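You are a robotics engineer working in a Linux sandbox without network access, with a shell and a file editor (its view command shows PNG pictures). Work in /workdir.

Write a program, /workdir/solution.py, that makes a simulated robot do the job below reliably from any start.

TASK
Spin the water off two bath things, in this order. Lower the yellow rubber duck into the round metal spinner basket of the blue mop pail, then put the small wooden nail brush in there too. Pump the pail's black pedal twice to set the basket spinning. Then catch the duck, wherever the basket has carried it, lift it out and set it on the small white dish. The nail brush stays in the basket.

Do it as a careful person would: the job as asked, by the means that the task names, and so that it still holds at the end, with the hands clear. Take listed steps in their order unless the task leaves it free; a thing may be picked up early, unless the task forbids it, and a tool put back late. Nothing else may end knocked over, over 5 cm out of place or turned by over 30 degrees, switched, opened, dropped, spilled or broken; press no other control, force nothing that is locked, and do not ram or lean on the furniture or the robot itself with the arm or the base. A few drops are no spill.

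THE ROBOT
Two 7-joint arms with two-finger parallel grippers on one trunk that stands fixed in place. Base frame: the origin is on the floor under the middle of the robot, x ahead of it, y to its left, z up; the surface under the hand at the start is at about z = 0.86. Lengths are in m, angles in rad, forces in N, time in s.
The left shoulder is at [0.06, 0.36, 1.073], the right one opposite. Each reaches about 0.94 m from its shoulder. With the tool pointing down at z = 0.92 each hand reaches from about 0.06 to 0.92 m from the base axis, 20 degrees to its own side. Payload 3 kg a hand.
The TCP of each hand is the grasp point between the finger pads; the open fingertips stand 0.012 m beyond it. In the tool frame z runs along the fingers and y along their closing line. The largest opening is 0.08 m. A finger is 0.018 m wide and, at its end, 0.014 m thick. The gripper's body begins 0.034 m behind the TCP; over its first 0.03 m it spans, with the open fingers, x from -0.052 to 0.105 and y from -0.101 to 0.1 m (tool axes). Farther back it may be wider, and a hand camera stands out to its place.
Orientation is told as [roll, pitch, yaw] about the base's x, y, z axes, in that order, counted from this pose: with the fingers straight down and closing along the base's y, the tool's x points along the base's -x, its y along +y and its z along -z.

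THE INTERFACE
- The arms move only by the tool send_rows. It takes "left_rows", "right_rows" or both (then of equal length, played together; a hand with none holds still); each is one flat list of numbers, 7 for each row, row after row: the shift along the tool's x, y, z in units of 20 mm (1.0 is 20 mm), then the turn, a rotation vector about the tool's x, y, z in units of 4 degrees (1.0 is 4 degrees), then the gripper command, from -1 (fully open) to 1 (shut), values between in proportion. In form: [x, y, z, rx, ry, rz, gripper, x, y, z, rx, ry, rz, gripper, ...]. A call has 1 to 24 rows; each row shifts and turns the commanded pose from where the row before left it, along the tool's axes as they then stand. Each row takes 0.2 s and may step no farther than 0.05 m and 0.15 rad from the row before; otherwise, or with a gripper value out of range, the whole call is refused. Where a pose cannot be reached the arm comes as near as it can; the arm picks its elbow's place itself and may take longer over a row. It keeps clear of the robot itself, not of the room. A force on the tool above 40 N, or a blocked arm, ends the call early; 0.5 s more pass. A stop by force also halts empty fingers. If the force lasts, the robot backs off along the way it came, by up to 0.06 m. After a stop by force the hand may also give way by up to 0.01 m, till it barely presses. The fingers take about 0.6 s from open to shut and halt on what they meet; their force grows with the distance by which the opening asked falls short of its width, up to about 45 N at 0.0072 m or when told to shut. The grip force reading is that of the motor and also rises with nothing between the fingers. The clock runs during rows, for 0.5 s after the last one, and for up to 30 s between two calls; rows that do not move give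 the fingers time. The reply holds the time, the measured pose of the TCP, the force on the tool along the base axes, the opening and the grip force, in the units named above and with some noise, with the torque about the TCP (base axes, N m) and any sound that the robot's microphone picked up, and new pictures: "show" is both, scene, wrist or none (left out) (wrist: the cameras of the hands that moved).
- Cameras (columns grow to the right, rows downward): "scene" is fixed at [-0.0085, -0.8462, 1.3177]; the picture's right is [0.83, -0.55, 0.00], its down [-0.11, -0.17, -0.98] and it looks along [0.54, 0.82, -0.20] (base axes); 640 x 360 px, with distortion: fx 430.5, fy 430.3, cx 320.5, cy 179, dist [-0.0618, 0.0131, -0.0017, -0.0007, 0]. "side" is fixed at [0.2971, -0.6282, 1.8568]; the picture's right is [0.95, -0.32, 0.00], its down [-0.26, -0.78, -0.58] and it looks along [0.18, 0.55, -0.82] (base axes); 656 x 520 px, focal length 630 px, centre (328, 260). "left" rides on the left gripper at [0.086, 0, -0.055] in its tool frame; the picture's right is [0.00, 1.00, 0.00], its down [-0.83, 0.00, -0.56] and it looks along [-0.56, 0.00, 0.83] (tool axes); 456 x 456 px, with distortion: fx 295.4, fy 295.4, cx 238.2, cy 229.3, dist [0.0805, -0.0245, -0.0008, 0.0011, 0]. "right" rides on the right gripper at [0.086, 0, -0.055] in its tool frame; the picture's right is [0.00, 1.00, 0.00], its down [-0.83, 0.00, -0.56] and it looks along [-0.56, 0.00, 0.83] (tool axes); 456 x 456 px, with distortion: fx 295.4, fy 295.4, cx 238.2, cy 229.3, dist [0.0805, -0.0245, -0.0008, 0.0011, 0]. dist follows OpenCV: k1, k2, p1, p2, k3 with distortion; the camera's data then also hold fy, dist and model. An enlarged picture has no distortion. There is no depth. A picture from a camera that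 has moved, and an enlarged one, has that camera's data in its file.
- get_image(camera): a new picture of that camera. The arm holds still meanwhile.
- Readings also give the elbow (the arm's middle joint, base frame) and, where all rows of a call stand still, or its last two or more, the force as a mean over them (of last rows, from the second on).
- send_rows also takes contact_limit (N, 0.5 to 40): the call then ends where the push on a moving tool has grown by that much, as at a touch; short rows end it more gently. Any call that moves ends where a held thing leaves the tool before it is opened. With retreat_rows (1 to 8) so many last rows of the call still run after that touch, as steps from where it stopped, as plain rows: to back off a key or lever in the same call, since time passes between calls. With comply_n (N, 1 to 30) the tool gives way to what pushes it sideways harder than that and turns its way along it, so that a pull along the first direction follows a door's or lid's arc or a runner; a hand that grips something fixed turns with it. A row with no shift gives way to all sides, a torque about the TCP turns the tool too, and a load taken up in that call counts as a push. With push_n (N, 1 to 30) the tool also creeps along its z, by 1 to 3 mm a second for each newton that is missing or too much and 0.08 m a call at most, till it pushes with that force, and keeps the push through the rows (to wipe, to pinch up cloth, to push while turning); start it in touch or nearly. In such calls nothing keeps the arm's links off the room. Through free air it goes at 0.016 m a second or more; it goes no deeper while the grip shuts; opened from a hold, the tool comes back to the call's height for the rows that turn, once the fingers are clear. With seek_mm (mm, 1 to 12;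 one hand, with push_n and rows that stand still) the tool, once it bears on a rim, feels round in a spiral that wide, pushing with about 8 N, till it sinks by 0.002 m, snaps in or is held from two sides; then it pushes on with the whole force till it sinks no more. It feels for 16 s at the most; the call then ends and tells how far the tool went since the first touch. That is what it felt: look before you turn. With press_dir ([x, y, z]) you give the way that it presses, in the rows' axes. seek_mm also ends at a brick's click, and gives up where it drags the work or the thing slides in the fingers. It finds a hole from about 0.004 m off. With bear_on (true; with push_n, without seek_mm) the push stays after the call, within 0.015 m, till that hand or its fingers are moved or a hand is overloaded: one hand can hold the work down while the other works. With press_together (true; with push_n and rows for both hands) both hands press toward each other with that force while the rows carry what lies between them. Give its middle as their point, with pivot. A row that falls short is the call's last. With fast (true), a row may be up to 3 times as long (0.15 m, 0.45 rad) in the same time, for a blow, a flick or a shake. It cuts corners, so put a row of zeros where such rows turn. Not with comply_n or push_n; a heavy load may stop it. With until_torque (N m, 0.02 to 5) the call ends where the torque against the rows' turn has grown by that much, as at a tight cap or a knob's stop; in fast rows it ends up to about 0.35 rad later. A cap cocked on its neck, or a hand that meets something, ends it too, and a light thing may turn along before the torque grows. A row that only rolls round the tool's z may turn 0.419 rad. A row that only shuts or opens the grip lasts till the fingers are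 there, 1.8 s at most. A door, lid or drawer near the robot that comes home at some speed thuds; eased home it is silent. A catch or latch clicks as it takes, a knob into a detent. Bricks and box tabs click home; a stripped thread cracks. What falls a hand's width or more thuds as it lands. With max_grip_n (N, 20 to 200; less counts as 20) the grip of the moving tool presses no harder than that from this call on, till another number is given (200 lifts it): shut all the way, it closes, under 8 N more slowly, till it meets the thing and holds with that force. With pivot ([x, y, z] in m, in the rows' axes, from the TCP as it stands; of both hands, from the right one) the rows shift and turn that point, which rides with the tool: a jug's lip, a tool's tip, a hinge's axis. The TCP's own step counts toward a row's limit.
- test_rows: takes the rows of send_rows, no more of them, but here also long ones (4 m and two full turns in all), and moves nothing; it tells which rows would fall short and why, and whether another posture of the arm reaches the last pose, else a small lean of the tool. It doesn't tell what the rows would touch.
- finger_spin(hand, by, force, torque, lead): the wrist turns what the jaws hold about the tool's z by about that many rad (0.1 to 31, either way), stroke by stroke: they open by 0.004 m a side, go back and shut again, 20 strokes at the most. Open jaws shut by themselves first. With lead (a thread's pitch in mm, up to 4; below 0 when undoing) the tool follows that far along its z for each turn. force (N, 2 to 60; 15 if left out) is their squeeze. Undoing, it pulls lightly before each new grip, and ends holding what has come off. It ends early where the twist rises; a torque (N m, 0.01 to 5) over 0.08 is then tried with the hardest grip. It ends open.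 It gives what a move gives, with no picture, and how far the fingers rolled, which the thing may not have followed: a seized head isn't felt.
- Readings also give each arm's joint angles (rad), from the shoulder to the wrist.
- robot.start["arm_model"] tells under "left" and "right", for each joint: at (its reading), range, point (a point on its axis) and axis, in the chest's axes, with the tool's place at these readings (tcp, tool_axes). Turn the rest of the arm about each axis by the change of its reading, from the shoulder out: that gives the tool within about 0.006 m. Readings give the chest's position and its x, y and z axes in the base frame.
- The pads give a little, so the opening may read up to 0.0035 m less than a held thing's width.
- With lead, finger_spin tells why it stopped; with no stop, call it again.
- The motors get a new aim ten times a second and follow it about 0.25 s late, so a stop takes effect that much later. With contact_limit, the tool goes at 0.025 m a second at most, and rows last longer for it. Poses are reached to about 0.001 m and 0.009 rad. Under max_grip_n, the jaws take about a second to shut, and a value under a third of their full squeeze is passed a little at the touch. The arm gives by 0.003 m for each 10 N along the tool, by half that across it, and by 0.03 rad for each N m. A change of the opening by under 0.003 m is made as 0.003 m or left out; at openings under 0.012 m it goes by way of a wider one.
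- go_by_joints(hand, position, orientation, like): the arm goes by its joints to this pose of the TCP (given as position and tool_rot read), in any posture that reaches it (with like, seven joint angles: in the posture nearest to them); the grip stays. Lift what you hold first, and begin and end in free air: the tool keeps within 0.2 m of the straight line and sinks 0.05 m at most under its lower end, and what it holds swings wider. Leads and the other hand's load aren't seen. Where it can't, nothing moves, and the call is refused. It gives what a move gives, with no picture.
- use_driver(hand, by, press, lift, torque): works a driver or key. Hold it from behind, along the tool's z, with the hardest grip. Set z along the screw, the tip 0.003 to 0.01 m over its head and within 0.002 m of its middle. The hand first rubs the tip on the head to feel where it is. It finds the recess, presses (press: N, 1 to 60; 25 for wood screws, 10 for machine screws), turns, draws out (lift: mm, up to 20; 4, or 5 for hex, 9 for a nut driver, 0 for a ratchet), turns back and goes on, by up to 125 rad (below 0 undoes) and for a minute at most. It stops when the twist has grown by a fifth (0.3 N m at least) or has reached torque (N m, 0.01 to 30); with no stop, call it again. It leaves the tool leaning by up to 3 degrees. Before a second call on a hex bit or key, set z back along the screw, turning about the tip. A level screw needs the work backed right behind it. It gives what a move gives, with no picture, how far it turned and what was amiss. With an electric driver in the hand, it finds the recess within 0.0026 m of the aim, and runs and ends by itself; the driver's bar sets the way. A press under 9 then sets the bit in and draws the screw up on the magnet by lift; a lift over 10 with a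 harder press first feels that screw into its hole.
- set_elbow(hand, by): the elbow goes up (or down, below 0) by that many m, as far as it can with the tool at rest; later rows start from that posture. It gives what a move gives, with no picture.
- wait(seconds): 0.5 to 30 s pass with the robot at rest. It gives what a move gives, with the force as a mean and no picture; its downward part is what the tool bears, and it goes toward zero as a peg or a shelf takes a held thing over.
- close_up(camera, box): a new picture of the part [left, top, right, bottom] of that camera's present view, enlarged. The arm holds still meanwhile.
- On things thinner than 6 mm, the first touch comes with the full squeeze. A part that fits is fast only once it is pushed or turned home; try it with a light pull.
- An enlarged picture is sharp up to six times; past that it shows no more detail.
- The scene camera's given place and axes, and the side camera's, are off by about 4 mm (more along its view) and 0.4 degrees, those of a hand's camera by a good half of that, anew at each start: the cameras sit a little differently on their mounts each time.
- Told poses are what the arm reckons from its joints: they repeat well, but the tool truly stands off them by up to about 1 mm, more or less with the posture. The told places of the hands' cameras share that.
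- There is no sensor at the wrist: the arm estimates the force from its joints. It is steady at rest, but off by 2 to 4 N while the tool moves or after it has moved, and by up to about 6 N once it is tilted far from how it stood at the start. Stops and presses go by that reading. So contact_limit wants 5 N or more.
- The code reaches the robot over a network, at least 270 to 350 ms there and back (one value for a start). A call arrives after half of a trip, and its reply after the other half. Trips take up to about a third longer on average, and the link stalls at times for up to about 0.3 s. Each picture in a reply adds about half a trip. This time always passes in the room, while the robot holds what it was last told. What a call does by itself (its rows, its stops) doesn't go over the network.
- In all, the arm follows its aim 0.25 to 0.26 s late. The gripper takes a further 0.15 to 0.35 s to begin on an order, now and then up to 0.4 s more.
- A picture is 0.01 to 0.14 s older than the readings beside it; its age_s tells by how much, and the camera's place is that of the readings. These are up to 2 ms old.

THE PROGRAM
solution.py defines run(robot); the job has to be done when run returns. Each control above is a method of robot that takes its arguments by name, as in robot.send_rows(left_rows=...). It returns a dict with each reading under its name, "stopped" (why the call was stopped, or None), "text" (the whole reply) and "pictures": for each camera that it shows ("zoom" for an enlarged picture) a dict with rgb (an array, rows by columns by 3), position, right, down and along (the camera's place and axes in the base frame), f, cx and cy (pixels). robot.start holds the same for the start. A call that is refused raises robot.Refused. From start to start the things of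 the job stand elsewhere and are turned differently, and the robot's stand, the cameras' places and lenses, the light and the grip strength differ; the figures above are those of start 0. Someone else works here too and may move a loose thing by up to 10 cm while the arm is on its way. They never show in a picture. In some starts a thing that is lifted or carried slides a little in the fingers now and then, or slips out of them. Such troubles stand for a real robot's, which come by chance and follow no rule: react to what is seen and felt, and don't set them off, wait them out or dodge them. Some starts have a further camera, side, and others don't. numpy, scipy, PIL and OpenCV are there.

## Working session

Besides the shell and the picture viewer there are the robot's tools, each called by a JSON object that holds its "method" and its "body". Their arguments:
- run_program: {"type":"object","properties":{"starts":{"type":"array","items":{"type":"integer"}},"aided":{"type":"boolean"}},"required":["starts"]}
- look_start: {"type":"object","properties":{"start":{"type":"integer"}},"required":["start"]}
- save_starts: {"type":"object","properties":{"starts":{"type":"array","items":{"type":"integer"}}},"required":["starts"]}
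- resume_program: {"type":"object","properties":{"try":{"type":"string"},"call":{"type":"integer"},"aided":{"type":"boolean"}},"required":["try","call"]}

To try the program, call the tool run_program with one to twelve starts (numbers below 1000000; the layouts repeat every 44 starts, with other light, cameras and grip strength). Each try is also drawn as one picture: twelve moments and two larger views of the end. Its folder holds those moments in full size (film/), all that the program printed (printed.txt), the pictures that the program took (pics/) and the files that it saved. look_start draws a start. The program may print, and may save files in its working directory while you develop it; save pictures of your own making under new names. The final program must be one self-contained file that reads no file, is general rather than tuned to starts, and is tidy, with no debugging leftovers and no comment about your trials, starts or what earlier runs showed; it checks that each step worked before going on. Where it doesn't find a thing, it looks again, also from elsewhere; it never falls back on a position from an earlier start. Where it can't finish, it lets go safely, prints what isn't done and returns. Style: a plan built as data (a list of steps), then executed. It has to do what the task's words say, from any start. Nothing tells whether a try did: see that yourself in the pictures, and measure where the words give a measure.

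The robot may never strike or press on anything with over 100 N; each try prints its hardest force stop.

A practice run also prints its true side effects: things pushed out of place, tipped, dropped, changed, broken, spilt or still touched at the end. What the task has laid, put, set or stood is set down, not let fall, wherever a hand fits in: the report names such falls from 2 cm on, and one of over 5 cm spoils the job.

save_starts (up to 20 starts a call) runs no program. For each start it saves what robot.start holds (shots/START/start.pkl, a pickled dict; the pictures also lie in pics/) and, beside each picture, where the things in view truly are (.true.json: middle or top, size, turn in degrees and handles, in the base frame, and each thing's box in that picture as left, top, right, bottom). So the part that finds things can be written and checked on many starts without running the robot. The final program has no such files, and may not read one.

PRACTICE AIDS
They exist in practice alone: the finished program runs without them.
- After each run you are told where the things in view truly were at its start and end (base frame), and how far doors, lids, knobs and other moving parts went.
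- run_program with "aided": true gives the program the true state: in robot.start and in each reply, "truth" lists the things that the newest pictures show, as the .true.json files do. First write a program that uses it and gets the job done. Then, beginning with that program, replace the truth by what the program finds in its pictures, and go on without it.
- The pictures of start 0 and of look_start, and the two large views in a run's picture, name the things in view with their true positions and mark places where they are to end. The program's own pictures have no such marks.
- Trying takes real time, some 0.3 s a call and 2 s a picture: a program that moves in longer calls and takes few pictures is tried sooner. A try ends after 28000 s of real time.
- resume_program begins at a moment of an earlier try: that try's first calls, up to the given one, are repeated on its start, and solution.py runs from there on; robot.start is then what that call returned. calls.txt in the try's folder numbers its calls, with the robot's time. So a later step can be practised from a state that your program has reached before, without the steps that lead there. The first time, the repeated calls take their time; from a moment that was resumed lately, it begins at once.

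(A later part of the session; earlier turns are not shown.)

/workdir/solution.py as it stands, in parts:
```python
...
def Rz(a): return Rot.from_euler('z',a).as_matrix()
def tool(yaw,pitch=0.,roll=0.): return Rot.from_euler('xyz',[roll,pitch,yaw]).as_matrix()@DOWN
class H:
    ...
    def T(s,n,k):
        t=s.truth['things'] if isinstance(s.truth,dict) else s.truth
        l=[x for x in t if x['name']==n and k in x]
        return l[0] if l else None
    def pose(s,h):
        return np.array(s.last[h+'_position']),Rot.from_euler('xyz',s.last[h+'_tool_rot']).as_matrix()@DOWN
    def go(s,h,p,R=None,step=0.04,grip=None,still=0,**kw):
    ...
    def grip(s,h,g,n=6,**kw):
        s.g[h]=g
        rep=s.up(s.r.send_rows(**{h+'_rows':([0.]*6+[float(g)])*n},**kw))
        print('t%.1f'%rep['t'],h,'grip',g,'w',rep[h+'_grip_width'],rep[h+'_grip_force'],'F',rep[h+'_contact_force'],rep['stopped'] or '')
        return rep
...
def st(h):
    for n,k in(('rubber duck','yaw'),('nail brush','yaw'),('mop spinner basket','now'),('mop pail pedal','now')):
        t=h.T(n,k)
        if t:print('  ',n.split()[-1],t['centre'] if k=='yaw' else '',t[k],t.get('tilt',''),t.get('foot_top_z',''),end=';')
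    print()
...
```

View /workdir/view/a.png

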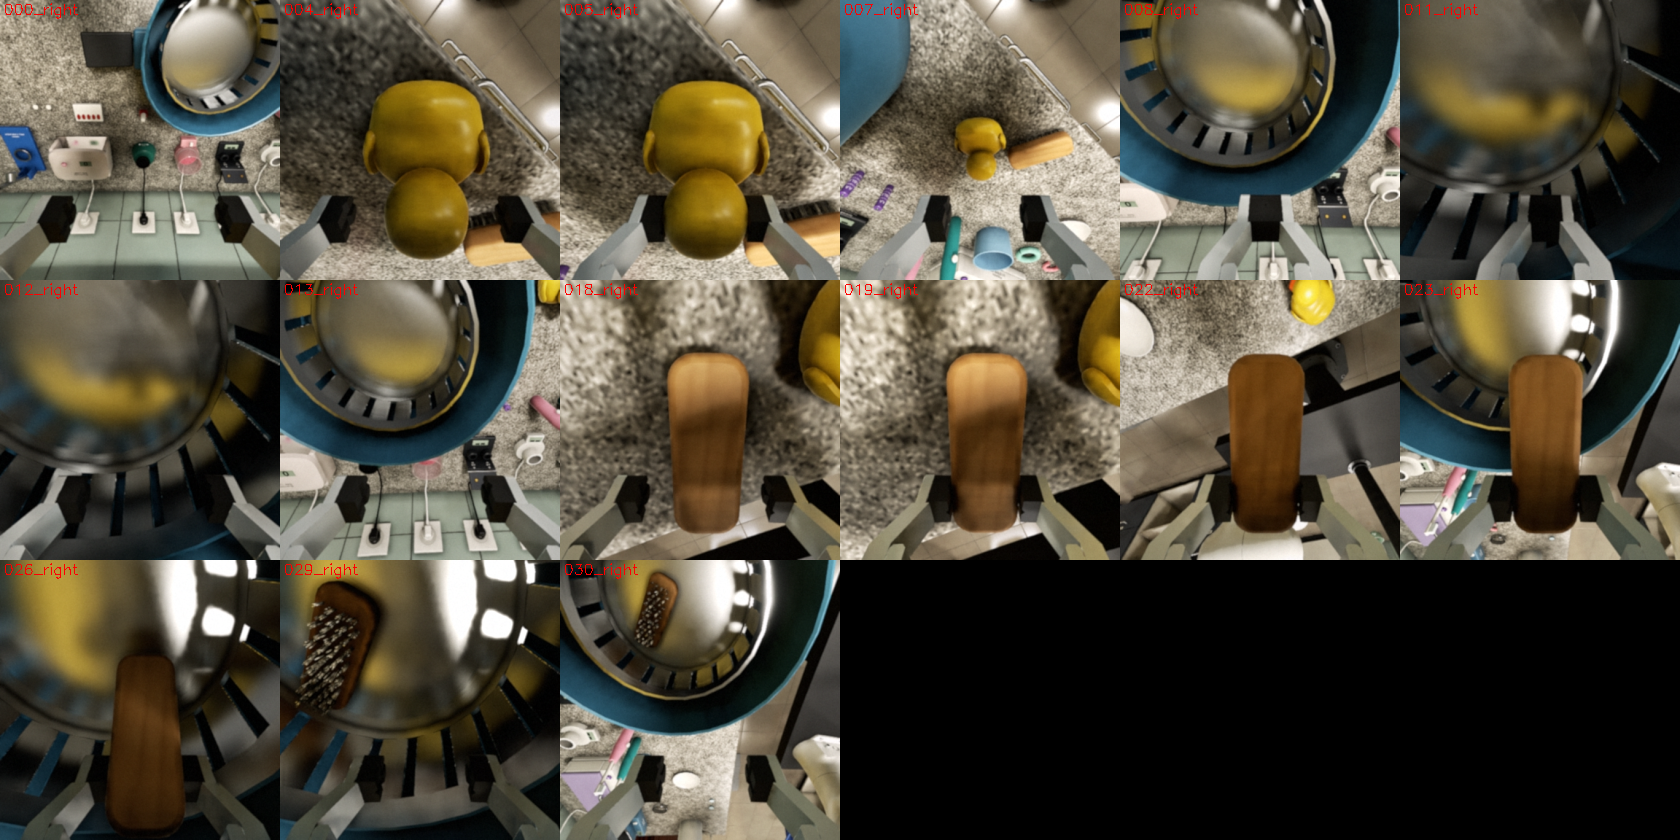

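```bash
cd /workdir; cat base.txt > solution.py; cat >> solution.py <<'E'
def run(robot):
    h=H(robot);a='right'
    C=np.array(h.T('mop spinner basket','top')['top'])
    h.go('left',[0.35,0.45,1.3],tool(0))
    for k in range(4):
        D=h.T('rubber duck','yaw');yaw=np.radians(D['yaw'])
        head=np.array(D['centre'])+Rz(yaw)@[0.0162,0,0];head[2]=0.86+0.0534
        h.go(a,h.pose(a)[0]*[1,1,0]+Z*1.21,grip=-1)
        h.go(a,head+Z*0.3,tool(yaw))
        h.go(a,head+Z*0.003,step=0.03,show='wrist')
        if h.T('rubber duck','yaw')['centre']!=D['centre']:continue
        h.grip(a,1,8,max_grip_n=30,show='wrist');st(h)
        h.go(a,head+Z*0.03,step=0.01,show='wrist');st(h)
        r=h.go(a,head+Z*0.3,step=0.03,show='wrist');st(h)
        if not r['stopped']:break
        h.go(a,h.pose(a)[0]*[1,1,0]+Z*1.21,grip=-1,show='wrist');st(h)
    tgt=C+[0.05,0,0.0564]
    h.go(a,tgt+Z*0.15,tool(0),show='wrist');st(h)
    h.go(a,tgt+Z*0.02,step=0.02,contact_limit=8)
    h.go(a,tgt,step=0.005,contact_limit=6,show='wrist');st(h)
    h.grip(a,-0.6,6,show='wrist');st(h)
    h.go(a,tgt+Z*0.18,show='wrist');st(h)
    for k in range(3):
        B=h.T('nail brush','yaw');yaw=np.radians(B['yaw'])%np.pi
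        g=np.array(B['centre'])+Rz(yaw)@[0.025,0,0];g[2]=0.86+0.034
        R=tool(yaw,0.3)
        h.go(a,g+Z*0.32,tool(yaw))
        h.go(a,g-R[:,2]*0.08,R)
        h.go(a,g,R,step=0.02,show='wrist')
        if h.T('nail brush','yaw')['centre']==B['centre']:break
        h.go(a,g+Z*0.1)
    h.grip(a,1,8,max_grip_n=30,show='wrist');st(h)
    h.go(a,g+Z*0.03,step=0.01)
    r=h.go(a,g+Z*0.32,tool(yaw),show='wrist');st(h)
    if r['stopped']:return
    tgt=C+[-0.022,0.025,0.058]
    h.go(a,tgt+Z*0.15,tool(np.pi/2),show='wrist');st(h)
    h.go(a,tgt+Z*0.02,step=0.02,contact_limit=8)
    h.go(a,tgt-Z*0.02,step=0.002,contact_limit=5,show='wrist');st(h)
    p,_=h.pose(a)
    h.go(a,p+Z*0.002)
    h.grip(a,-0.15,6,show='wrist');st(h)
    h.go(a,tgt+Z*0.18,show='both');st(h)
E
```

```text
(no output)
```

{"method": "run_program", "body": {"starts": [0], "aided": true}}

```text
start 0: the program ran to its end; ended at 72 s after 24 calls; force stops 0; side effects: none; picture: runs/007_start0/film.png
truly, at the start (base frame, m): rubber duck middle [0.445, 0.009, 0.898], turned 42.0 degrees; mop spinner basket top [0.53, -0.2, 0.978], turned 1.0 degrees; nail brush middle [0.465, 0.137, 0.877], turned -25.0 degrees; mop pail pedal middle [0.53, -0.417, 0.956], turned to -0.0 degrees (shut 0.0, open 42.0); tablet dish middle [0.58, 0.383, 0.867], turned -99.0 degrees; mop spinner basket middle [0.53, -0.2, 1.001], turned to 1.3 degrees (shut 0.0, open 360.0)
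truly, at the end (base frame, m): rubber duck middle [0.476, 0.02, 0.898], turned 38.0 degrees; mop spinner basket top [0.53, -0.201, 0.978], turned 1.0 degrees; nail brush middle [0.509, -0.187, 0.995], turned -92.0 degrees; mop pail pedal middle [0.53, -0.417, 0.956], turned to -0.0 degrees (shut 0.0, open 42.0); tablet dish middle [0.58, 0.383, 0.867], turned -99.0 degrees; mop spinner basket middle [0.53, -0.201, 1.001], turned to 1.3 degrees (shut 0.0, open 360.0); spin mop pail middle [0.53, -0.21, 0.98], turned 0.0 degrees; powder brush middle [0.7, -0.179, 0.875], turned -90.0 degrees; rechargeable battery middle [0.72, -0.045, 0.884], turned -90.0 degrees; gel polish middle [0.72, -0.34, 0.895], turned -90.0 degrees; toothbrush button middle [0.708, 0.1, 0.945], slid to -0.0 (shut 0.0, open 0.004); rechargeable battery middle [0.72, 0.01, 0.884], turned -90.0 degrees
truly, parts that move: mop pail pedal turns from 0 (shut) to 42 (open) degrees: -0 at the start, -0 to -0 on the way, -0 at the end; mop spinner basket turns from 0 (shut) to 360 (open) degrees: 1.3 at the start, 1.3 to 1.3 on the way, 1.3 at the end; polish mixer cup turns from 0 (shut) to 360 (open) degrees: -0 at the start, -0 to -0 on the way, -0 at the end; toothbrush button slides from 0 (shut) to 4 (open) mm: -0 at the start, -0 to -0 on the way, -0 at the end; nail polish drawer slides from 0 (shut) to 370 (open) mm: 0 at the start, 0 to 0 on the way, 0 at the end; mop spinner basket turns from 0 (shut) to 360 (open) degrees: 1.4 at the start, 1.2 to 1.4 on the way, 1.3 at the end; brush washer switch slides from 0 (shut) to 14 (open) mm: 0 at the start, 0 to 0 on the way, 0 at the end; brush washer disc turns from 0 (shut) to 360 (open) degrees: -0 at the start, -0 to -0 on the way, -0 at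 the end
  1.2144] err [-0.   0.   0.1] rot 0.11 F [0.4, -0.5, -0.6] w 0.0644 0.1 
   duck [0.476, 0.02, 0.898] 38.0 0 [0.86, 0.935];   brush [0.465, 0.137, 0.877] -25.0 0 [0.86, 0.894];   basket  1.4  ;   pedal  -0.0  ;
t40.2 right to [0.4423 0.1476 1.214 ] err [1.2 0.9 0.2] rot 0.49 F [1.2, 0.4, -0.7] w 0.0644 0.1 
t42.5 right to [0.4209 0.1576 0.9704] err [1.2 0.2 0.1] rot 0.57 F [0.6, 1.1, 0.9] w 0.0644 0.1 
t44.3 right to [0.4423 0.1476 0.894 ] err [-0.   0.5  0.5] rot 0.17 F [0.7, 1.9, 1.0] w 0.0644 0.0 
t48.1 right grip 1 w 0.0352 25.9 F [1.0, 1.9, 1.1] 
   duck [0.476, 0.02, 0.898] 38.0 0 [0.86, 0.935];   brush [0.466, 0.138, 0.877] -26.0 0 [0.86, 0.894];   basket  1.4  ;   pedal  -0.0  ;
t49.8 right to [0.4423 0.1476 0.924 ] err [ 1.1 -0.5 -0.4] rot 0.0 F [1.6, -0.6, 0.3] w 0.0352 26.6 
t52.3 right to [0.4423 0.1476 1.214 ] err [-0.3 -0.3  0.8] rot 0.29 F [0.3, -0.7, 1.2] w 0.0352 26.4 
   duck [0.476, 0.02, 0.898] 38.0 0 [0.86, 0.935];   brush [0.459, 0.139, 1.191] -25.0 17 [1.16, 1.221];   basket  1.4  ;   pedal  -0.0  ;
t55.2 right to [ 0.508 -0.175  1.186] err [-1.2 -0.8 -0.1] rot 0.36 F [-1.5, 1.0, -0.9] w 0.0352 26.2 
   duck [0.476, 0.02, 0.898] 38.0 0 [0.86, 0.935];   brush [0.507, -0.194, 1.162] -91.0 17 [1.131, 1.192];   basket  1.4  ;   pedal  -0.0  ;
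t61.5 right to [ 0.508 -0.175  1.056] err [ 0.4  0.4 -0.3] rot 0.0 F [0.9, -0.1, 1.0] w 0.0352 26.4 
  NOTE stopped in row 14 (right hand): the force on the tool changed by as much as was asked; the commanded pose now lies on the row's line, as far along as the tool got
t65.2 right to [ 0.508 -0.175  1.016] err [ 0.4  0.3 16.7] rot 0.16 F [1.9, 0.2, 3.6] w 0.0352 25.5 stopped in row 14 (right hand): the force on the tool changed by as much as was asked; the commanded pose now lies on the row's line, as far along as the tool got
   duck [0.476, 0.02, 0.898] 38.0 0 [0.86, 0.935];   brush [0.509, -0.193, 1.009] -91.0 17 [0.978, 1.039];   basket  1.3  ;   pedal  -0.0  ;
t66.5 right to [ 0.5084 -0.1747  1.0347] err [ 0.1  0.1 -0.1] rot 0.24 F [0.4, -0.3, 0.6] w 0.0352 26.0 
t69.0 right grip -0.15 w 0.0462 0.0 F [0.3, -0.4, 1.1] 
   duck [0.476, 0.02, 0.898] 38.0 0 [0.86, 0.935];   brush [0.509, -0.187, 0.995] -92.0 0 [0.978, 1.012];   basket  1.3  ;   pedal  -0.0  ;
t71.2 right to [ 0.508 -0.175  1.216] err [ 0.  -0.7  0.4] rot 0.0 F [1.0, -0.1, -1.8] w 0.0462 0.1 
   duck [0.476, 0.02, 0.898] 38.0 0 [0.86, 0.935];   brush [0.509, -0.187, 0.995] -92.0 0 [0.978, 1.012];   basket  1.3  ;   pedal  -0.0  ;
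```

```bash
cd /workdir; d=$(ls -d runs/* | tail -1); echo $d; cut -c1-175 $d/printed.txt | head -34; tail -2 $d/calls.txt
```

```text
runs/007_start0
t2.7 left to [0.35 0.45 1.3 ] err [-0.1 -0.2 -0.9] rot 0.24 F [-0.1, -0.2, -2.1] w 0.0799 0.1 
t4.4 right to [ 0.5524 -0.3326  1.21  ] err [-0.4 -0.2  0.8] rot 0.0 F [0.8, 0.9, 1.1] w 0.0799 0.1 
t7.3 right to [0.457  0.0198 1.2134] err [-0.1  1.2  0.6] rot 0.25 F [0.7, 0.1, 0.1] w 0.0799 0.1 
t10.2 right to [0.457  0.0198 0.9164] err [-1.1  0.2 -1.7] rot 0.2 F [1.6, -0.4, 1.0] w 0.0799 0.0 
t14.7 right grip 1 w 0.0418 25.9 F [1.8, -0.4, 1.1] 
   duck [0.445, 0.009, 0.898] 42.0 0 [0.86, 0.936];   brush [0.465, 0.137, 0.877] -25.0 0 [0.86, 0.894];   basket  1.3  ;   pedal  -0.0  ;
  NOTE stopped in row 3 (right hand): the held thing left the tool; the commanded pose is now the measured one
t16.6 right to [0.457  0.0198 0.9434] err [0.8 0.2 0.4] rot 0.0 F [3.7, -0.9, 0.0] w 0.0359 0.0 stopped in row 3 (right hand): the held thing left the tool; the commanded pose
   duck [0.476, 0.021, 0.898] 39.0 1 [0.86, 0.936];   brush [0.465, 0.137, 0.877] -25.0 0 [0.86, 0.894];   basket  1.3  ;   pedal  -0.0  ;
t19.5 right to [0.457  0.0198 1.2134] err [-0.2 -1.   0.7] rot 0.17 F [-0.4, -0.3, -0.6] w 0.0 8.7 
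   duck [0.476, 0.02, 0.898] 38.0 0 [0.86, 0.935];   brush [0.465, 0.137, 0.877] -25.0 0 [0.86, 0.894];   basket  1.4  ;   pedal  -0.0  ;
t21.9 right to [ 0.58   -0.2     1.1844] err [-0.1 -0.3  0.3] rot 0.11 F [-0.9, 0.8, -0.3] w 0.0 8.5 
   duck [0.476, 0.02, 0.898] 38.0 0 [0.86, 0.935];   brush [0.465, 0.137, 0.877] -25.0 0 [0.86, 0.894];   basket  1.4  ;   pedal  -0.0  ;
t28.2 right to [ 0.58   -0.2     1.0544] err [-0.  -0.1  0.1] rot 0.2 F [0.2, -0.6, 0.8] w 0.0 9.6 
t30.1 right to [ 0.58   -0.2     1.0344] err [-0.2 -0.2 -0.7] rot 0.16 F [-0.6, -0.2, 0.6] w 0.0 8.9 
   duck [0.476, 0.02, 0.898] 38.0 0 [0.86, 0.935];   brush [0.465, 0.137, 0.877] -25.0 0 [0.86, 0.894];   basket  1.4  ;   pedal  -0.0  ;
t33.0 right grip -0.6 w 0.0644 0.0 F [-0.6, -0.2, 0.6] 
   duck [0.476, 0.02, 0.898] 38.0 0 [0.86, 0.935];   brush [0.465, 0.137, 0.877] -25.0 0 [0.86, 0.894];   basket  1.4  ;   pedal  -0.0  ;
t35.0 right to [ 0.58   -0.2     1.2144] err [-0.   0.   0.1] rot 0.11 F [0.4, -0.5, -0.6] w 0.0644 0.1 
   duck [0.476, 0.02, 0.898] 38.0 0 [0.86, 0.935];   brush [0.465, 0.137, 0.877] -25.0 0 [0.86, 0.894];   basket  1.4  ;   pedal  -0.0  ;
t40.2 right to [0.4423 0.1476 1.214 ] err [1.2 0.9 0.2] rot 0.49 F [1.2, 0.4, -0.7] w 0.0644 0.1 
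t42.5 right to [0.4209 0.1576 0.9704] err [1.2 0.2 0.1] rot 0.57 F [0.6, 1.1, 0.9] w 0.0644 0.1 
t44.3 right to [0.4423 0.1476 0.894 ] err [-0.   0.5  0.5] rot 0.17 F [0.7, 1.9, 1.0] w 0.0644 0.0 
t48.1 right grip 1 w 0.0352 25.9 F [1.0, 1.9, 1.1] 
   duck [0.476, 0.02, 0.898] 38.0 0 [0.86, 0.935];   brush [0.466, 0.138, 0.877] -26.0 0 [0.86, 0.894];   basket  1.4  ;   pedal  -0.0  ;
t49.8 right to [0.4423 0.1476 0.924 ] err [ 1.1 -0.5 -0.4] rot 0.0 F [1.6, -0.6, 0.3] w 0.0352 26.6 
t52.3 right to [0.4423 0.1476 1.214 ] err [-0.3 -0.3  0.8] rot 0.29 F [0.3, -0.7, 1.2] w 0.0352 26.4 
   duck [0.476, 0.02, 0.898] 38.0 0 [0.86, 0.935];   brush [0.459, 0.139, 1.191] -25.0 17 [1.16, 1.221];   basket  1.4  ;   pedal  -0.0  ;
t55.2 right to [ 0.508 -0.175  1.186] err [-1.2 -0.8 -0.1] rot 0.36 F [-1.5, 1.0, -0.9] w 0.0352 26.2 
   duck [0.476, 0.02, 0.898] 38.0 0 [0.86, 0.935];   brush [0.507, -0.194, 1.162] -91.0 17 [1.131, 1.192];   basket  1.4  ;   pedal  -0.0  ;
t61.5 right to [ 0.508 -0.175  1.056] err [ 0.4  0.4 -0.3] rot 0.0 F [0.9, -0.1, 1.0] w 0.0352 26.4 
  NOTE stopped in row 14 (right hand): the force on the tool changed by as much as was asked; the commanded pose now lies on the row's line, as far along as the tool got
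t65.2 right to [ 0.508 -0.175  1.016] err [ 0.4  0.3 16.7] rot 0.16 F [1.9, 0.2, 3.6] w 0.0352 25.5 stopped in row 14 (right hand): the force on the tool changed by as much as
   duck [0.476, 0.02, 0.898] 38.0 0 [0.86, 0.935];   brush [0.509, -0.193, 1.009] -91.0 17 [0.978, 1.039];   basket  1.3  ;   pedal  -0.0  ;
23 69.0 s send_rows
24 71.2 s send_rows
```

```bash
cd /workdir; cat base.txt > solution.py; cat >> solution.py <<'E'
import io,contextlib
def run(robot):
    h=H(robot);a='left';out=[]
    with contextlib.redirect_stdout(io.StringIO()):
      h.go('right',[0.35,-0.45,1.3],tool(0))
      for k in range(4):
        D=h.T('rubber duck','yaw');yaw=np.radians(D['yaw'])
        head=np.array(D['centre'])+Rz(yaw)@[0.0162,0,0];head[2]=0.86+0.0534
        yaw=(yaw+2.6)%np.pi-2.6
        if k==0:
            h.go(a,head+Z*0.3,tool(yaw))
        h.go(a,head+Z*0.1,tool(yaw),grip=-1)
        h.go(a,head+Z*0.003,step=0.03,show='wrist')
        if h.T('rubber duck','yaw')['centre']!=D['centre']:
            out.append('moved');h.go(a,head+Z*0.1);continue
        r=h.grip(a,1,8,max_grip_n=20);w=r[a+'_grip_width']
        r=h.go(a,head+Z*0.04,step=0.01,show='wrist');D1=h.T('rubber duck','yaw')
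        if not r['stopped']:r=h.go(a,head+Z*0.04,still=20,show='wrist')
        D2=h.T('rubber duck','yaw')
        out.append(f"w {w} tool yaw-duck yaw {np.degrees(yaw)-D['yaw']:.0f} {D['centre']} -> {D1['centre']} {D1['tilt']} -> {D2['centre']} {D2['tilt']} {r[a+'_grip_width']} {r['stopped']}")
        if not r['stopped']:h.go(a,head+Z*0.004,step=0.01)
        h.grip(a,-1,4)
        h.go(a,head+Z*0.1,show='wrist')
    print('\n'.join(out))
E
```

```text
(no output)
```

{"method": "run_program", "body": {"starts": [0,21,27,37], "aided": true}}

```text
start 0: the program ran to its end; ended at 94 s after 34 calls; force stops 1, the hardest at 89 N; side effects: none; picture: runs/008_start0/film.png
truly, at the start (base frame, m): rubber duck middle [0.445, 0.009, 0.898], turned 42.0 degrees; mop spinner basket top [0.53, -0.2, 0.978], turned 1.0 degrees; nail brush middle [0.465, 0.137, 0.877], turned -25.0 degrees; mop pail pedal middle [0.53, -0.417, 0.956], turned to -0.0 degrees (shut 0.0, open 42.0); tablet dish middle [0.58, 0.383, 0.867], turned -99.0 degrees; mop spinner basket middle [0.53, -0.2, 1.001], turned to 1.3 degrees (shut 0.0, open 360.0)
truly, at the end (base frame, m): rubber duck middle [0.447, 0.009, 0.898], turned 45.0 degrees; mop spinner basket top [0.531, -0.201, 0.978], turned 1.0 degrees; nail brush middle [0.465, 0.137, 0.877], turned -25.0 degrees; mop pail pedal middle [0.53, -0.418, 0.956], turned to -0.0 degrees (shut 0.0, open 42.0); tablet dish middle [0.58, 0.383, 0.867], turned -99.0 degrees; mop spinner basket middle [0.531, -0.201, 1.001], turned to 1.7 degrees (shut 0.0, open 360.0); spin mop pail middle [0.531, -0.211, 0.98], turned 0.0 degrees; electric toothbrush middle [0.725, 0.1, 0.966], turned -90.0 degrees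; electric toothbrush middle [0.725, 0.17, 0.966], turned -90.0 degrees; nail polish drawer middle [0.602, 0.12, 0.71], slid to 0.0 (shut 0.0, open 0.37); powder brush middle [0.7, -0.179, 0.875], turned -90.0 degrees; retainer cup middle [0.72, 0.28, 0.888], turned -90.0 degrees; brush washer switch middle [0.832, -0.173, 0.896], slid to 0.0 (shut 0.0, open 0.014)
truly, parts that move: mop pail pedal turns from 0 (shut) to 42 (open) degrees: -0 at the start, -0 to -0 on the way, -0 at the end; mop spinner basket turns from 0 (shut) to 360 (open) degrees: 1.3 at the start, 1.3 to 1.3 on the way, 1.3 at the end; toothbrush button slides from 0 (shut) to 4 (open) mm: -0 at the start, -0 to -0 on the way, -0 at the end; mop spinner basket turns from 0 (shut) to 360 (open) degrees: 1.6 at the start, 1.6 to 1.7 on the way, 1.7 at the end; nail polish drawer slides from 0 (shut) to 370 (open) mm: 0 at the start, 0 to 0 on the way, 0 at the end; brush washer switch slides from 0 (shut) to 14 (open) mm: 0 at the start, 0 to 0 on the way, 0 at the end
w 0.0422 tool yaw-duck yaw -180 [0.445, 0.009, 0.898] -> [0.446, 0.009, 0.934] 0 -> [0.445, 0.01, 0.934] 0 0.0422 None
w 0.0422 tool yaw-duck yaw -180 [0.446, 0.009, 0.898] -> [0.446, 0.01, 0.934] 0 -> [0.446, 0.01, 0.935] 0 0.0422 None
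w 0.0422 tool yaw-duck yaw -180 [0.446, 0.009, 0.898] -> [0.446, 0.009, 0.933] 0 -> [0.446, 0.009, 0.934] 0 0.0422 None
w 0.0422 tool yaw-duck yaw -180 [0.447, 0.009, 0.898] -> [0.447, 0.009, 0.935] 0 -> [0.447, 0.008, 0.935] 0 0.0422 None

start 21: the program ran to its end; ended at 66 s after 29 calls; force stops 1, the hardest at 40 N; side effects: none; picture: runs/008_start21/film.png
truly, at the start (base frame, m): rubber duck middle [0.433, 0.313, 0.898], turned -9.0 degrees; mop spinner basket top [0.43, -0.1, 0.978], turned 1.0 degrees; nail brush middle [0.361, 0.131, 0.877], turned -86.0 degrees; mop pail pedal middle [0.43, -0.317, 0.956], turned to -0.0 degrees (shut 0.0, open 42.0); tablet dish middle [0.469, 0.453, 0.867], turned 155.0 degrees; mop spinner basket middle [0.43, -0.1, 1.001], turned to 1.3 degrees (shut 0.0, open 360.0); toothbrush button middle [0.608, 0.27, 0.945], slid to -0.0 (shut 0.0, open 0.004); toothbrush button middle [0.608, 0.2, 0.945], slid to -0.0 (shut 0.0, open 0.004); electric toothbrush middle [0.625, 0.27, 0.966], turned -90.0 degrees; electric toothbrush middle [0.625, 0.2, 0.966], turned -90.0 degrees; spin mop pail middle [0.43, -0.11, 0.98], turned 0.0 degrees; steriliser start button middle [0.716, 0.375, 0.923], slid to -0.0 (shut 0.0, open 0.004)
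truly, at the end (base frame, m): rubber duck middle [0.418, 0.246, 0.898], turned -11.0 degrees; mop spinner basket top [0.43, -0.1, 0.978], turned 1.0 degrees; nail brush middle [0.361, 0.131, 0.877], turned -86.0 degrees; mop pail pedal middle [0.43, -0.317, 0.956], turned to -0.0 degrees (shut 0.0, open 42.0); tablet dish middle [0.469, 0.453, 0.867], turned 155.0 degrees; toothbrush button middle [0.608, 0.27, 0.945], slid to -0.0 (shut 0.0, open 0.004); toothbrush button middle [0.608, 0.2, 0.945], slid to -0.0 (shut 0.0, open 0.004); electric toothbrush middle [0.625, 0.27, 0.966], turned -90.0 degrees; electric toothbrush middle [0.625, 0.2, 0.966], turned -90.0 degrees; rechargeable battery middle [0.62, 0.11, 0.884], turned -90.0 degrees; retainer cup middle [0.62, 0.38, 0.888], turned -90.0 degrees; nail polish drawer middle [0.502, 0.22, 0.71], slid to 0.0 (shut 0.0, open 0.37); steriliser start button middle [0.716, 0.375, 0.923], slid to -0.0 (shut 0.0, open 0.004); mop spinner basket middle [0.43, -0.1, 1.001], turned to 1.3 degrees (shut 0.0, open 360.0); teething ring middle [0.61, 0.5, 0.868], turned -90.0 degrees; spin mop pail middle [0.43, -0.11, 0.98], turned 0.0 degrees
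truly, parts that move: mop pail pedal turns from 0 (shut) to 42 (open) degrees: -0 at the start, -0 to -0 on the way, -0 at the end; mop spinner basket turns from 0 (shut) to 360 (open) degrees: 1.3 at the start, 1.3 to 1.3 on the way, 1.3 at the end; toothbrush button slides from 0 (shut) to 4 (open) mm: -0 at the start, -0 to -0 on the way, -0 at the end; steriliser start button slides from 0 (shut) to 4 (open) mm: -0 at the start, -0 to -0 on the way, -0 at the end; nail polish drawer slides from 0 (shut) to 370 (open) mm: 0 at the start, 0 to 0 on the way, 0 at the end
moved
w 0.0419 tool yaw-duck yaw -0 [0.416, 0.244, 0.898] -> [0.416, 0.244, 0.935] 0 -> [0.416, 0.244, 0.934] 0 0.0419 None
w 0.0419 tool yaw-duck yaw -0 [0.416, 0.244, 0.898] -> [0.416, 0.244, 0.935] 0 -> [0.416, 0.245, 0.934] 0 0.0419 None
w 0.0419 tool yaw-duck yaw -0 [0.418, 0.245, 0.898] -> [0.419, 0.245, 0.935] 0 -> [0.418, 0.245, 0.935] 0 0.0419 None

start 27: the program ran to its end; ended at 83 s after 34 calls; force stops 0; side effects: none; picture: runs/008_start27/film.png
truly, at the start (base frame, m): rubber duck middle [0.526, 0.211, 0.898], turned -19.0 degrees; mop spinner basket top [0.48, -0.15, 0.978], turned 1.0 degrees; nail brush middle [0.417, 0.309, 0.877], turned 124.0 degrees; mop pail pedal middle [0.48, -0.367, 0.956], turned to -0.0 degrees (shut 0.0, open 42.0); tablet dish middle [0.472, 0.453, 0.867], turned 159.0 degrees; mop spinner basket middle [0.48, -0.15, 1.001], turned to 1.3 degrees (shut 0.0, open 360.0); spin mop pail middle [0.48, -0.16, 0.98], turned 0.0 degrees
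truly, at the end (base frame, m): rubber duck middle [0.529, 0.21, 0.898], turned -17.0 degrees; mop spinner basket top [0.48, -0.15, 0.978], turned 1.0 degrees; nail brush middle [0.417, 0.309, 0.877], turned 124.0 degrees; mop pail pedal middle [0.48, -0.367, 0.956], turned to -0.0 degrees (shut 0.0, open 42.0); tablet dish middle [0.472, 0.453, 0.867], turned 159.0 degrees; toothbrush button middle [0.658, 0.22, 0.945], slid to -0.0 (shut 0.0, open 0.004); toothbrush button middle [0.658, 0.15, 0.945], slid to -0.0 (shut 0.0, open 0.004); electric toothbrush middle [0.675, 0.22, 0.966], turned -90.0 degrees; electric toothbrush middle [0.675, 0.15, 0.966], turned -90.0 degrees; retainer cup middle [0.67, 0.33, 0.888], turned -90.0 degrees; rechargeable battery middle [0.67, 0.06, 0.884], turned -90.0 degrees; nail polish drawer middle [0.552, 0.17, 0.71], slid to 0.0 (shut 0.0, open 0.37); teething ring middle [0.66, 0.45, 0.868], turned -90.0 degrees; toothbrush charger middle [0.833, 0.185, 0.884], turned -90.0 degrees; mop spinner basket middle [0.48, -0.15, 1.001], turned to 1.3 degrees (shut 0.0, open 360.0); uv steriliser middle [0.825, 0.42, 0.89], turned -90.0 degrees
truly, parts that move: mop pail pedal turns from 0 (shut) to 42 (open) degrees: -0 at the start, -0 to -0 on the way, -0 at the end; mop spinner basket turns from 0 (shut) to 360 (open) degrees: 1.3 at the start, 1.3 to 1.3 on the way, 1.3 at the end; toothbrush button slides from 0 (shut) to 4 (open) mm: -0 at the start, -0 to -0 on the way, -0 at the end; steriliser start button slides from 0 (shut) to 4 (open) mm: -0 at the start, -0 to -0 on the way, -0 at the end; nail polish drawer slides from 0 (shut) to 370 (open) mm: 0 at the start, 0 to 0 on the way, 0 at the end
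w 0.0422 tool yaw-duck yaw -0 [0.526, 0.211, 0.898] -> [0.526, 0.211, 0.934] 0 -> [0.526, 0.211, 0.934] 0 0.0422 None
w 0.0422 tool yaw-duck yaw 0 [0.526, 0.211, 0.898] -> [0.525, 0.211, 0.935] 0 -> [0.527, 0.211, 0.935] 0 0.0422 None
w 0.0422 tool yaw-duck yaw -0 [0.527, 0.211, 0.898] -> [0.527, 0.211, 0.935] 0 -> [0.527, 0.211, 0.935] 0 0.0422 None
w 0.0422 tool yaw-duck yaw -0 [0.528, 0.21, 0.898] -> [0.528, 0.21, 0.934] 0 -> [0.529, 0.21, 0.934] 0 0.0422 None

start 37: the program ran to its end; ended at 71 s after 30 calls; force stops 0; side effects: none; picture: runs/008_start37/film.png
truly, at the start (base frame, m): rubber duck middle [0.447, 0.199, 0.898], turned 3.0 degrees; mop spinner basket top [0.53, -0.1, 0.978], turned 1.0 degrees; nail brush middle [0.511, 0.1, 0.877], turned 27.0 degrees; mop pail pedal middle [0.53, -0.317, 0.956], turned to -0.0 degrees (shut 0.0, open 42.0); tablet dish middle [0.519, 0.345, 0.867], turned 128.0 degrees; mop spinner basket middle [0.53, -0.1, 1.001], turned to 1.3 degrees (shut 0.0, open 360.0); toothbrush button middle [0.708, 0.2, 0.945], slid to -0.0 (shut 0.0, open 0.004); toothbrush button middle [0.708, 0.27, 0.945], slid to -0.0 (shut 0.0, open 0.004); spin mop pail middle [0.53, -0.11, 0.98], turned 0.0 degrees; electric toothbrush middle [0.725, 0.2, 0.966], turned -90.0 degrees; electric toothbrush middle [0.725, 0.27, 0.966], turned -90.0 degrees
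truly, at the end (base frame, m): rubber duck middle [0.508, 0.203, 0.898], turned 6.0 degrees; nail brush middle [0.511, 0.1, 0.877], turned 27.0 degrees; mop pail pedal middle [0.53, -0.317, 0.956], turned to -0.0 degrees (shut 0.0, open 42.0); tablet dish middle [0.519, 0.345, 0.867], turned 128.0 degrees; toothbrush button middle [0.708, 0.2, 0.945], slid to -0.0 (shut 0.0, open 0.004); toothbrush button middle [0.708, 0.27, 0.945], slid to -0.0 (shut 0.0, open 0.004); electric toothbrush middle [0.725, 0.2, 0.966], turned -90.0 degrees; electric toothbrush middle [0.725, 0.27, 0.966], turned -90.0 degrees; rechargeable battery middle [0.72, 0.11, 0.884], turned -90.0 degrees; rechargeable battery middle [0.72, 0.055, 0.884], turned -90.0 degrees; mop spinner basket middle [0.53, -0.1, 1.001], turned to 1.3 degrees (shut 0.0, open 360.0); retainer cup middle [0.72, 0.38, 0.888], turned -90.0 degrees; nail polish drawer middle [0.602, 0.22, 0.71], slid to 0.0 (shut 0.0, open 0.37); spin mop pail middle [0.53, -0.11, 0.98], turned 0.0 degrees; steriliser start button middle [0.816, 0.375, 0.923], slid to -0.0 (shut 0.0, open 0.004); powder brush middle [0.7, -0.079, 0.875], turned -90.0 degrees
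truly, parts that move: mop pail pedal turns from 0 (shut) to 42 (open) degrees: -0 at the start, -0 to -0 on the way, -0 at the end; mop spinner basket turns from 0 (shut) to 360 (open) degrees: 1.3 at the start, 1.3 to 1.3 on the way, 1.3 at the end; toothbrush button slides from 0 (shut) to 4 (open) mm: -0 at the start, -0 to -0 on the way, -0 at the end; nail polish drawer slides from 0 (shut) to 370 (open) mm: 0 at the start, 0 to 0 on the way, 0 at the end; steriliser start button slides from 0 (shut) to 4 (open) mm: -0 at the start, -0 to -0 on the way, -0 at the end; mop spinner basket turns from 0 (shut) to 360 (open) degrees: 1.3 at the start, 1.3 to 1.3 on the way, 1.3 at the end
w 0.0418 tool yaw-duck yaw -0 [0.447, 0.199, 0.898] -> [0.448, 0.199, 0.934] 0 -> [0.447, 0.199, 0.935] 0 0.0418 None
w 0.0422 tool yaw-duck yaw -0 [0.448, 0.199, 0.898] -> [0.448, 0.2, 0.934] 0 -> [0.448, 0.2, 0.934] 0 0.0422 None
w 0.0422 tool yaw-duck yaw -0 [0.448, 0.199, 0.898] -> [0.478, 0.19, 0.898] 1 -> [0.478, 0.19, 0.898] 1 0.0371 stopped in row 4 (left hand): the held thing left the tool; the commanded pose is now the measured one
w 0.0422 tool yaw-duck yaw 0 [0.477, 0.191, 0.898] -> [0.508, 0.203, 0.898] 0 -> [0.508, 0.203, 0.898] 0 0.0371 stopped in row 4 (left hand): the held thing left the tool; the commanded pose is now the measured one
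```

```bash
cd /workdir; cat base.txt > solution.py; cat >> solution.py <<'E'
import io,contextlib
def run(robot):
    h=H(robot);a='left';out=[]
    home=np.array(h.T('rubber duck','yaw')['centre'])
    trials=[(dx,dz,dy) for dy,dz,dxs in[(0,3,(-4,-2,0,2,4,6)),(0,-3,(-3,0,3)),(0,7,(0,3)),(90,3,(-3,0,3))] for dx in dxs]
    with contextlib.redirect_stdout(io.StringIO()):
      h.go('right',[0.35,-0.45,1.3],tool(0))
      first=True
      for dx,dz,dyaw in trials:
       for rep in range(2):
        D=h.T('rubber duck','yaw');dy=np.radians(D['yaw']);yaw=dy+np.radians(dyaw)
        if yaw>1.0 and dyaw:yaw-=np.pi
        head=np.array(D['centre'])+Rz(dy)@[0.0162,0,0];head[2]=0.86+0.0534
        g=head+Rz(yaw)@[dx*1e-3,0,dz*1e-3]
        if first:h.go(a,head+Z*0.3,tool(yaw));first=False
        h.go(a,g+Z*0.045,tool(yaw),grip=-1)
        h.go(a,g,step=0.015,show='wrist')
        if h.T('rubber duck','yaw')['centre']!=D['centre']:
            out.append('moved');h.go(a,g+Z*0.05);continue
        r=h.grip(a,1,8,max_grip_n=20);w=r[a+'_grip_width'];e=Rz(-yaw)@(h.pose(a)[0]-head)*1e3
        r=h.go(a,g+Z*0.02,step=0.01,still=12,show='wrist')
        D2=h.T('rubber duck','yaw');rel=Rz(-yaw)@(np.array(D2['centre'])-D['centre'])*1e3
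        out.append(f"dx {dx} dz {dz} yaw {dyaw} got {e.round(1)} w {w} -> {r[a+'_grip_width']} duck moved {rel.round(0)} tilt {D2['tilt']} yaw {D2['yaw']-D['yaw']} {'LOST '+r['stopped'][11:17] if r['stopped'] else ''}")
        if not r['stopped']:
            g=g+(home-D['centre'])*[1,1,0]
            h.go(a,g+Z*0.02,step=0.02);h.go(a,g+Z*0.001,step=0.01)
        h.grip(a,-1,4)
        h.go(a,g+Z*0.045,show='wrist');break
    print('\n'.join(out))
E
```

```text
(no output)
```

{"method": "run_program", "body": {"starts": [37,1], "aided": true}}

```text
start 37: the program ran to its end; ended at 243 s after 112 calls; force stops 0; side effects: none; picture: runs/009_start37/film.png
truly, at the start (base frame, m): rubber duck middle [0.447, 0.199, 0.898], turned 3.0 degrees; mop spinner basket top [0.53, -0.1, 0.978], turned 1.0 degrees; nail brush middle [0.511, 0.1, 0.877], turned 27.0 degrees; mop pail pedal middle [0.53, -0.317, 0.956], turned to -0.0 degrees (shut 0.0, open 42.0); tablet dish middle [0.519, 0.345, 0.867], turned 128.0 degrees; mop spinner basket middle [0.53, -0.1, 1.001], turned to 1.3 degrees (shut 0.0, open 360.0); toothbrush button middle [0.708, 0.2, 0.945], slid to -0.0 (shut 0.0, open 0.004); toothbrush button middle [0.708, 0.27, 0.945], slid to -0.0 (shut 0.0, open 0.004); spin mop pail middle [0.53, -0.11, 0.98], turned 0.0 degrees; electric toothbrush middle [0.725, 0.2, 0.966], turned -90.0 degrees; electric toothbrush middle [0.725, 0.27, 0.966], turned -90.0 degrees
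truly, at the end (base frame, m): rubber duck middle [0.444, 0.198, 0.898], turned 4.0 degrees; nail brush middle [0.511, 0.1, 0.877], turned 27.0 degrees; mop pail pedal middle [0.53, -0.317, 0.956], turned to -0.0 degrees (shut 0.0, open 42.0); tablet dish middle [0.519, 0.345, 0.867], turned 128.0 degrees; toothbrush button middle [0.708, 0.27, 0.945], slid to -0.0 (shut 0.0, open 0.004); electric toothbrush middle [0.725, 0.2, 0.966], turned -90.0 degrees; electric toothbrush middle [0.725, 0.27, 0.966], turned -90.0 degrees; rechargeable battery middle [0.72, 0.11, 0.884], turned -90.0 degrees; nail polish drawer middle [0.602, 0.22, 0.71], slid to 0.0 (shut 0.0, open 0.37); rechargeable battery middle [0.72, 0.055, 0.884], turned -90.0 degrees; mop spinner basket middle [0.53, -0.1, 1.001], turned to 1.3 degrees (shut 0.0, open 360.0); spin mop pail middle [0.53, -0.11, 0.98], turned 0.0 degrees; retainer cup middle [0.72, 0.38, 0.888], turned -90.0 degrees; powder brush middle [0.7, -0.079, 0.875], turned -90.0 degrees; steriliser start button middle [0.816, 0.375, 0.923], slid to -0.0 (shut 0.0, open 0.004); teething ring middle [0.71, 0.5, 0.868], turned -90.0 degrees
truly, parts that move: mop pail pedal turns from 0 (shut) to 42 (open) degrees: -0 at the start, -0 to -0 on the way, -0 at the end; mop spinner basket turns from 0 (shut) to 360 (open) degrees: 1.3 at the start, 1.3 to 1.3 on the way, 1.3 at the end; toothbrush button slides from 0 (shut) to 4 (open) mm: -0 at the start, -0 to -0 on the way, -0 at the end; nail polish drawer slides from 0 (shut) to 370 (open) mm: 0 at the start, 0 to 0 on the way, 0 at the end; steriliser start button slides from 0 (shut) to 4 (open) mm: -0 at the start, -0 to -0 on the way, -0 at the end; mop spinner basket turns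 from 0 (shut) to 360 (open) degrees: 1.3 at the start, 1.3 to 1.3 on the way, 1.3 at the end
dx -4 dz 3 yaw 0 got [-3.3  0.6  2.9] w 0.0418 -> 0.0418 duck moved [-1.  0. 20.] tilt 0 yaw 0.0 
dx -2 dz 3 yaw 0 got [-1.8 -0.4  2.8] w 0.0422 -> 0.0371 duck moved [21. -4.  0.] tilt 0 yaw -1.0 LOST row 6 
dx 0 dz 3 yaw 0 got [ 0.3 -0.5  3.1] w 0.0422 -> 0.0422 duck moved [-1.  0. 19.] tilt 0 yaw -1.0 
dx 2 dz 3 yaw 0 got [1.  0.2 3.8] w 0.0422 -> 0.0422 duck moved [ 2. -0. 17.] tilt 6 yaw 0.0 
dx 4 dz 3 yaw 0 got [3.4 0.1 2.5] w 0.0422 -> 0.0422 duck moved [ 1. -0. 20.] tilt 0 yaw 0.0 
dx 6 dz 3 yaw 0 got [ 5.7 -0.3  2.7] w 0.0422 -> 0.0422 duck moved [ 1. -0. 20.] tilt 0 yaw -1.0 
dx -3 dz -3 yaw 0 got [-3.1  0.1 -3.2] w 0.0422 -> 0.0422 duck moved [ 0.  0. 20.] tilt 0 yaw 0.0 
dx 0 dz -3 yaw 0 got [-0.7 -0.  -3.6] w 0.0422 -> 0.0422 duck moved [ 1. -0. 20.] tilt 0 yaw -1.0 
dx 3 dz -3 yaw 0 got [ 2.7  0.  -2.3] w 0.0422 -> 0.0422 duck moved [ 0.  0. 19.] tilt 0 yaw 0.0 
dx 0 dz 7 yaw 0 got [-0.1 -0.4  6.6] w 0.0422 -> 0.0422 duck moved [ 0.  0. 19.] tilt 3 yaw 0.0 
dx 3 dz 7 yaw 0 got [3.5 0.3 7.1] w 0.0422 -> 0.0422 duck moved [-0. -1. 19.] tilt 0 yaw 0.0 
dx -3 dz 3 yaw 90 got [-2.7  0.2  3.1] w 0.0469 -> 0.0469 duck moved [-0. -3. 19.] tilt 0 yaw 0.0 
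dx 0 dz 3 yaw 90 got [ 0.4 -0.1  2.8] w 0.0469 -> 0.0469 duck moved [-0. -3. 19.] tilt 0 yaw 0.0 
dx 3 dz 3 yaw 90 got [3.5 0.  3.3] w 0.0469 -> 0.0469 duck moved [-1. -3. 19.] tilt 0 yaw 0.0

start 1: the program ran to its end; ended at 218 s after 114 calls; force stops 0; side effects: none; picture: runs/009_start1/film.png
truly, at the start (base frame, m): rubber duck middle [0.441, 0.127, 0.898], turned 32.0 degrees; mop spinner basket top [0.53, -0.2, 0.978], turned 1.0 degrees; nail brush middle [0.568, 0.301, 0.877], turned 14.0 degrees; mop pail pedal middle [0.53, -0.417, 0.956], turned to -0.0 degrees (shut 0.0, open 42.0); tablet dish middle [0.604, 0.419, 0.867], turned -178.0 degrees; mop spinner basket middle [0.53, -0.2, 1.001], turned to 1.3 degrees (shut 0.0, open 360.0); spin mop pail middle [0.53, -0.21, 0.98], turned 0.0 degrees; toothbrush button middle [0.708, 0.17, 0.945], slid to -0.0 (shut 0.0, open 0.004); toothbrush button middle [0.708, 0.1, 0.945], slid to -0.0 (shut 0.0, open 0.004)
truly, at the end (base frame, m): rubber duck middle [0.439, 0.126, 0.898], turned 29.0 degrees; mop spinner basket top [0.53, -0.2, 0.978], turned 1.0 degrees; nail brush middle [0.568, 0.301, 0.877], turned 14.0 degrees; mop pail pedal middle [0.53, -0.417, 0.956], turned to -0.0 degrees (shut 0.0, open 42.0); tablet dish middle [0.604, 0.419, 0.867], turned -178.0 degrees; electric toothbrush middle [0.725, 0.1, 0.966], turned -90.0 degrees; electric toothbrush middle [0.725, 0.17, 0.966], turned -90.0 degrees; nail polish drawer middle [0.602, 0.12, 0.71], slid to 0.0 (shut 0.0, open 0.37); rechargeable battery middle [0.72, 0.01, 0.884], turned -90.0 degrees; retainer cup middle [0.72, 0.28, 0.888], turned -90.0 degrees; rechargeable battery middle [0.72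, -0.045, 0.884], turned -90.0 degrees; mop spinner basket middle [0.53, -0.2, 1.001], turned to 1.3 degrees (shut 0.0, open 360.0); spin mop pail middle [0.53, -0.21, 0.98], turned 0.0 degrees; teething ring middle [0.71, 0.4, 0.868], turned -90.0 degrees; steriliser start button middle [0.816, 0.275, 0.923], slid to -0.0 (shut 0.0, open 0.004); powder brush middle [0.7, -0.179, 0.875], turned -90.0 degrees
truly, parts that move: mop pail pedal turns from 0 (shut) to 42 (open) degrees: -0 at the start, -0 to -0 on the way, -0 at the end; mop spinner basket turns from 0 (shut) to 360 (open) degrees: 1.3 at the start, 1.3 to 1.3 on the way, 1.3 at the end; toothbrush button slides from 0 (shut) to 4 (open) mm: -0 at the start, -0 to -0 on the way, -0 at the end; nail polish drawer slides from 0 (shut) to 370 (open) mm: 0 at the start, 0 to 0 on the way, 0 at the end; steriliser start button slides from 0 (shut) to 4 (open) mm: -0 at the start, -0 to -0 on the way, -0 at the end
dx -4 dz 3 yaw 0 got [-3.2  0.4  2.9] w 0.042 -> 0.042 duck moved [-1. -0. 20.] tilt 0 yaw 0.0 
dx -2 dz 3 yaw 0 got [-1.5 -0.5  3.5] w 0.042 -> 0.042 duck moved [-1. -0. 19.] tilt 0 yaw -1.0 
dx 0 dz 3 yaw 0 got [ 0.  -0.2  3.5] w 0.042 -> 0.042 duck moved [ 0.  0. 19.] tilt 0 yaw 0.0 
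dx 2 dz 3 yaw 0 got [1.8 0.2 3.1] w 0.042 -> 0.042 duck moved [ 1. -1. 19.] tilt 0 yaw 0.0 
dx 4 dz 3 yaw 0 got [ 4.  -0.4  2.5] w 0.042 -> 0.042 duck moved [ 0.  0. 19.] tilt 0 yaw -1.0 
dx 6 dz 3 yaw 0 got [6.2 0.6 2.8] w 0.042 -> 0.042 duck moved [-1. -0. 19.] tilt 0 yaw 1.0 
dx -3 dz -3 yaw 0 got [-3.6  0.5 -3.3] w 0.042 -> 0.042 duck moved [ 0. -1. 20.] tilt 0 yaw 1.0 
dx 0 dz -3 yaw 0 got [-0.2 -0.5 -2.9] w 0.042 -> 0.042 duck moved [ 1. -1. 20.] tilt 0 yaw 0.0 
dx 3 dz -3 yaw 0 got [ 3.   0.1 -3.2] w 0.042 -> 0.042 duck moved [ 0.  0. 19.] tilt 0 yaw 0.0 
dx 0 dz 7 yaw 0 got [-0.7  0.4  7. ] w 0.042 -> 0.042 duck moved [ 1. -1. 19.] tilt 0 yaw 0.0 
dx 3 dz 7 yaw 0 got [ 2.7 -0.4  7.2] w 0.042 -> 0.042 duck moved [ 1. -1. 19.] tilt 0 yaw -1.0 
dx -3 dz 3 yaw 90 got [-3.  -0.7  2.9] w 0.0467 -> 0.0467 duck moved [-1. -3. 20.] tilt 1 yaw 0.0 
dx 0 dz 3 yaw 90 got [-0.3 -0.   3.1] w 0.0467 -> 0.0467 duck moved [ 0. -4. 20.] tilt 0 yaw -2.0 
dx 3 dz 3 yaw 90 got [ 2.8 -0.2  3.6] w 0.0469 -> 0.0469 duck moved [ 1. -3. 18.] tilt 0 yaw -1.0
```

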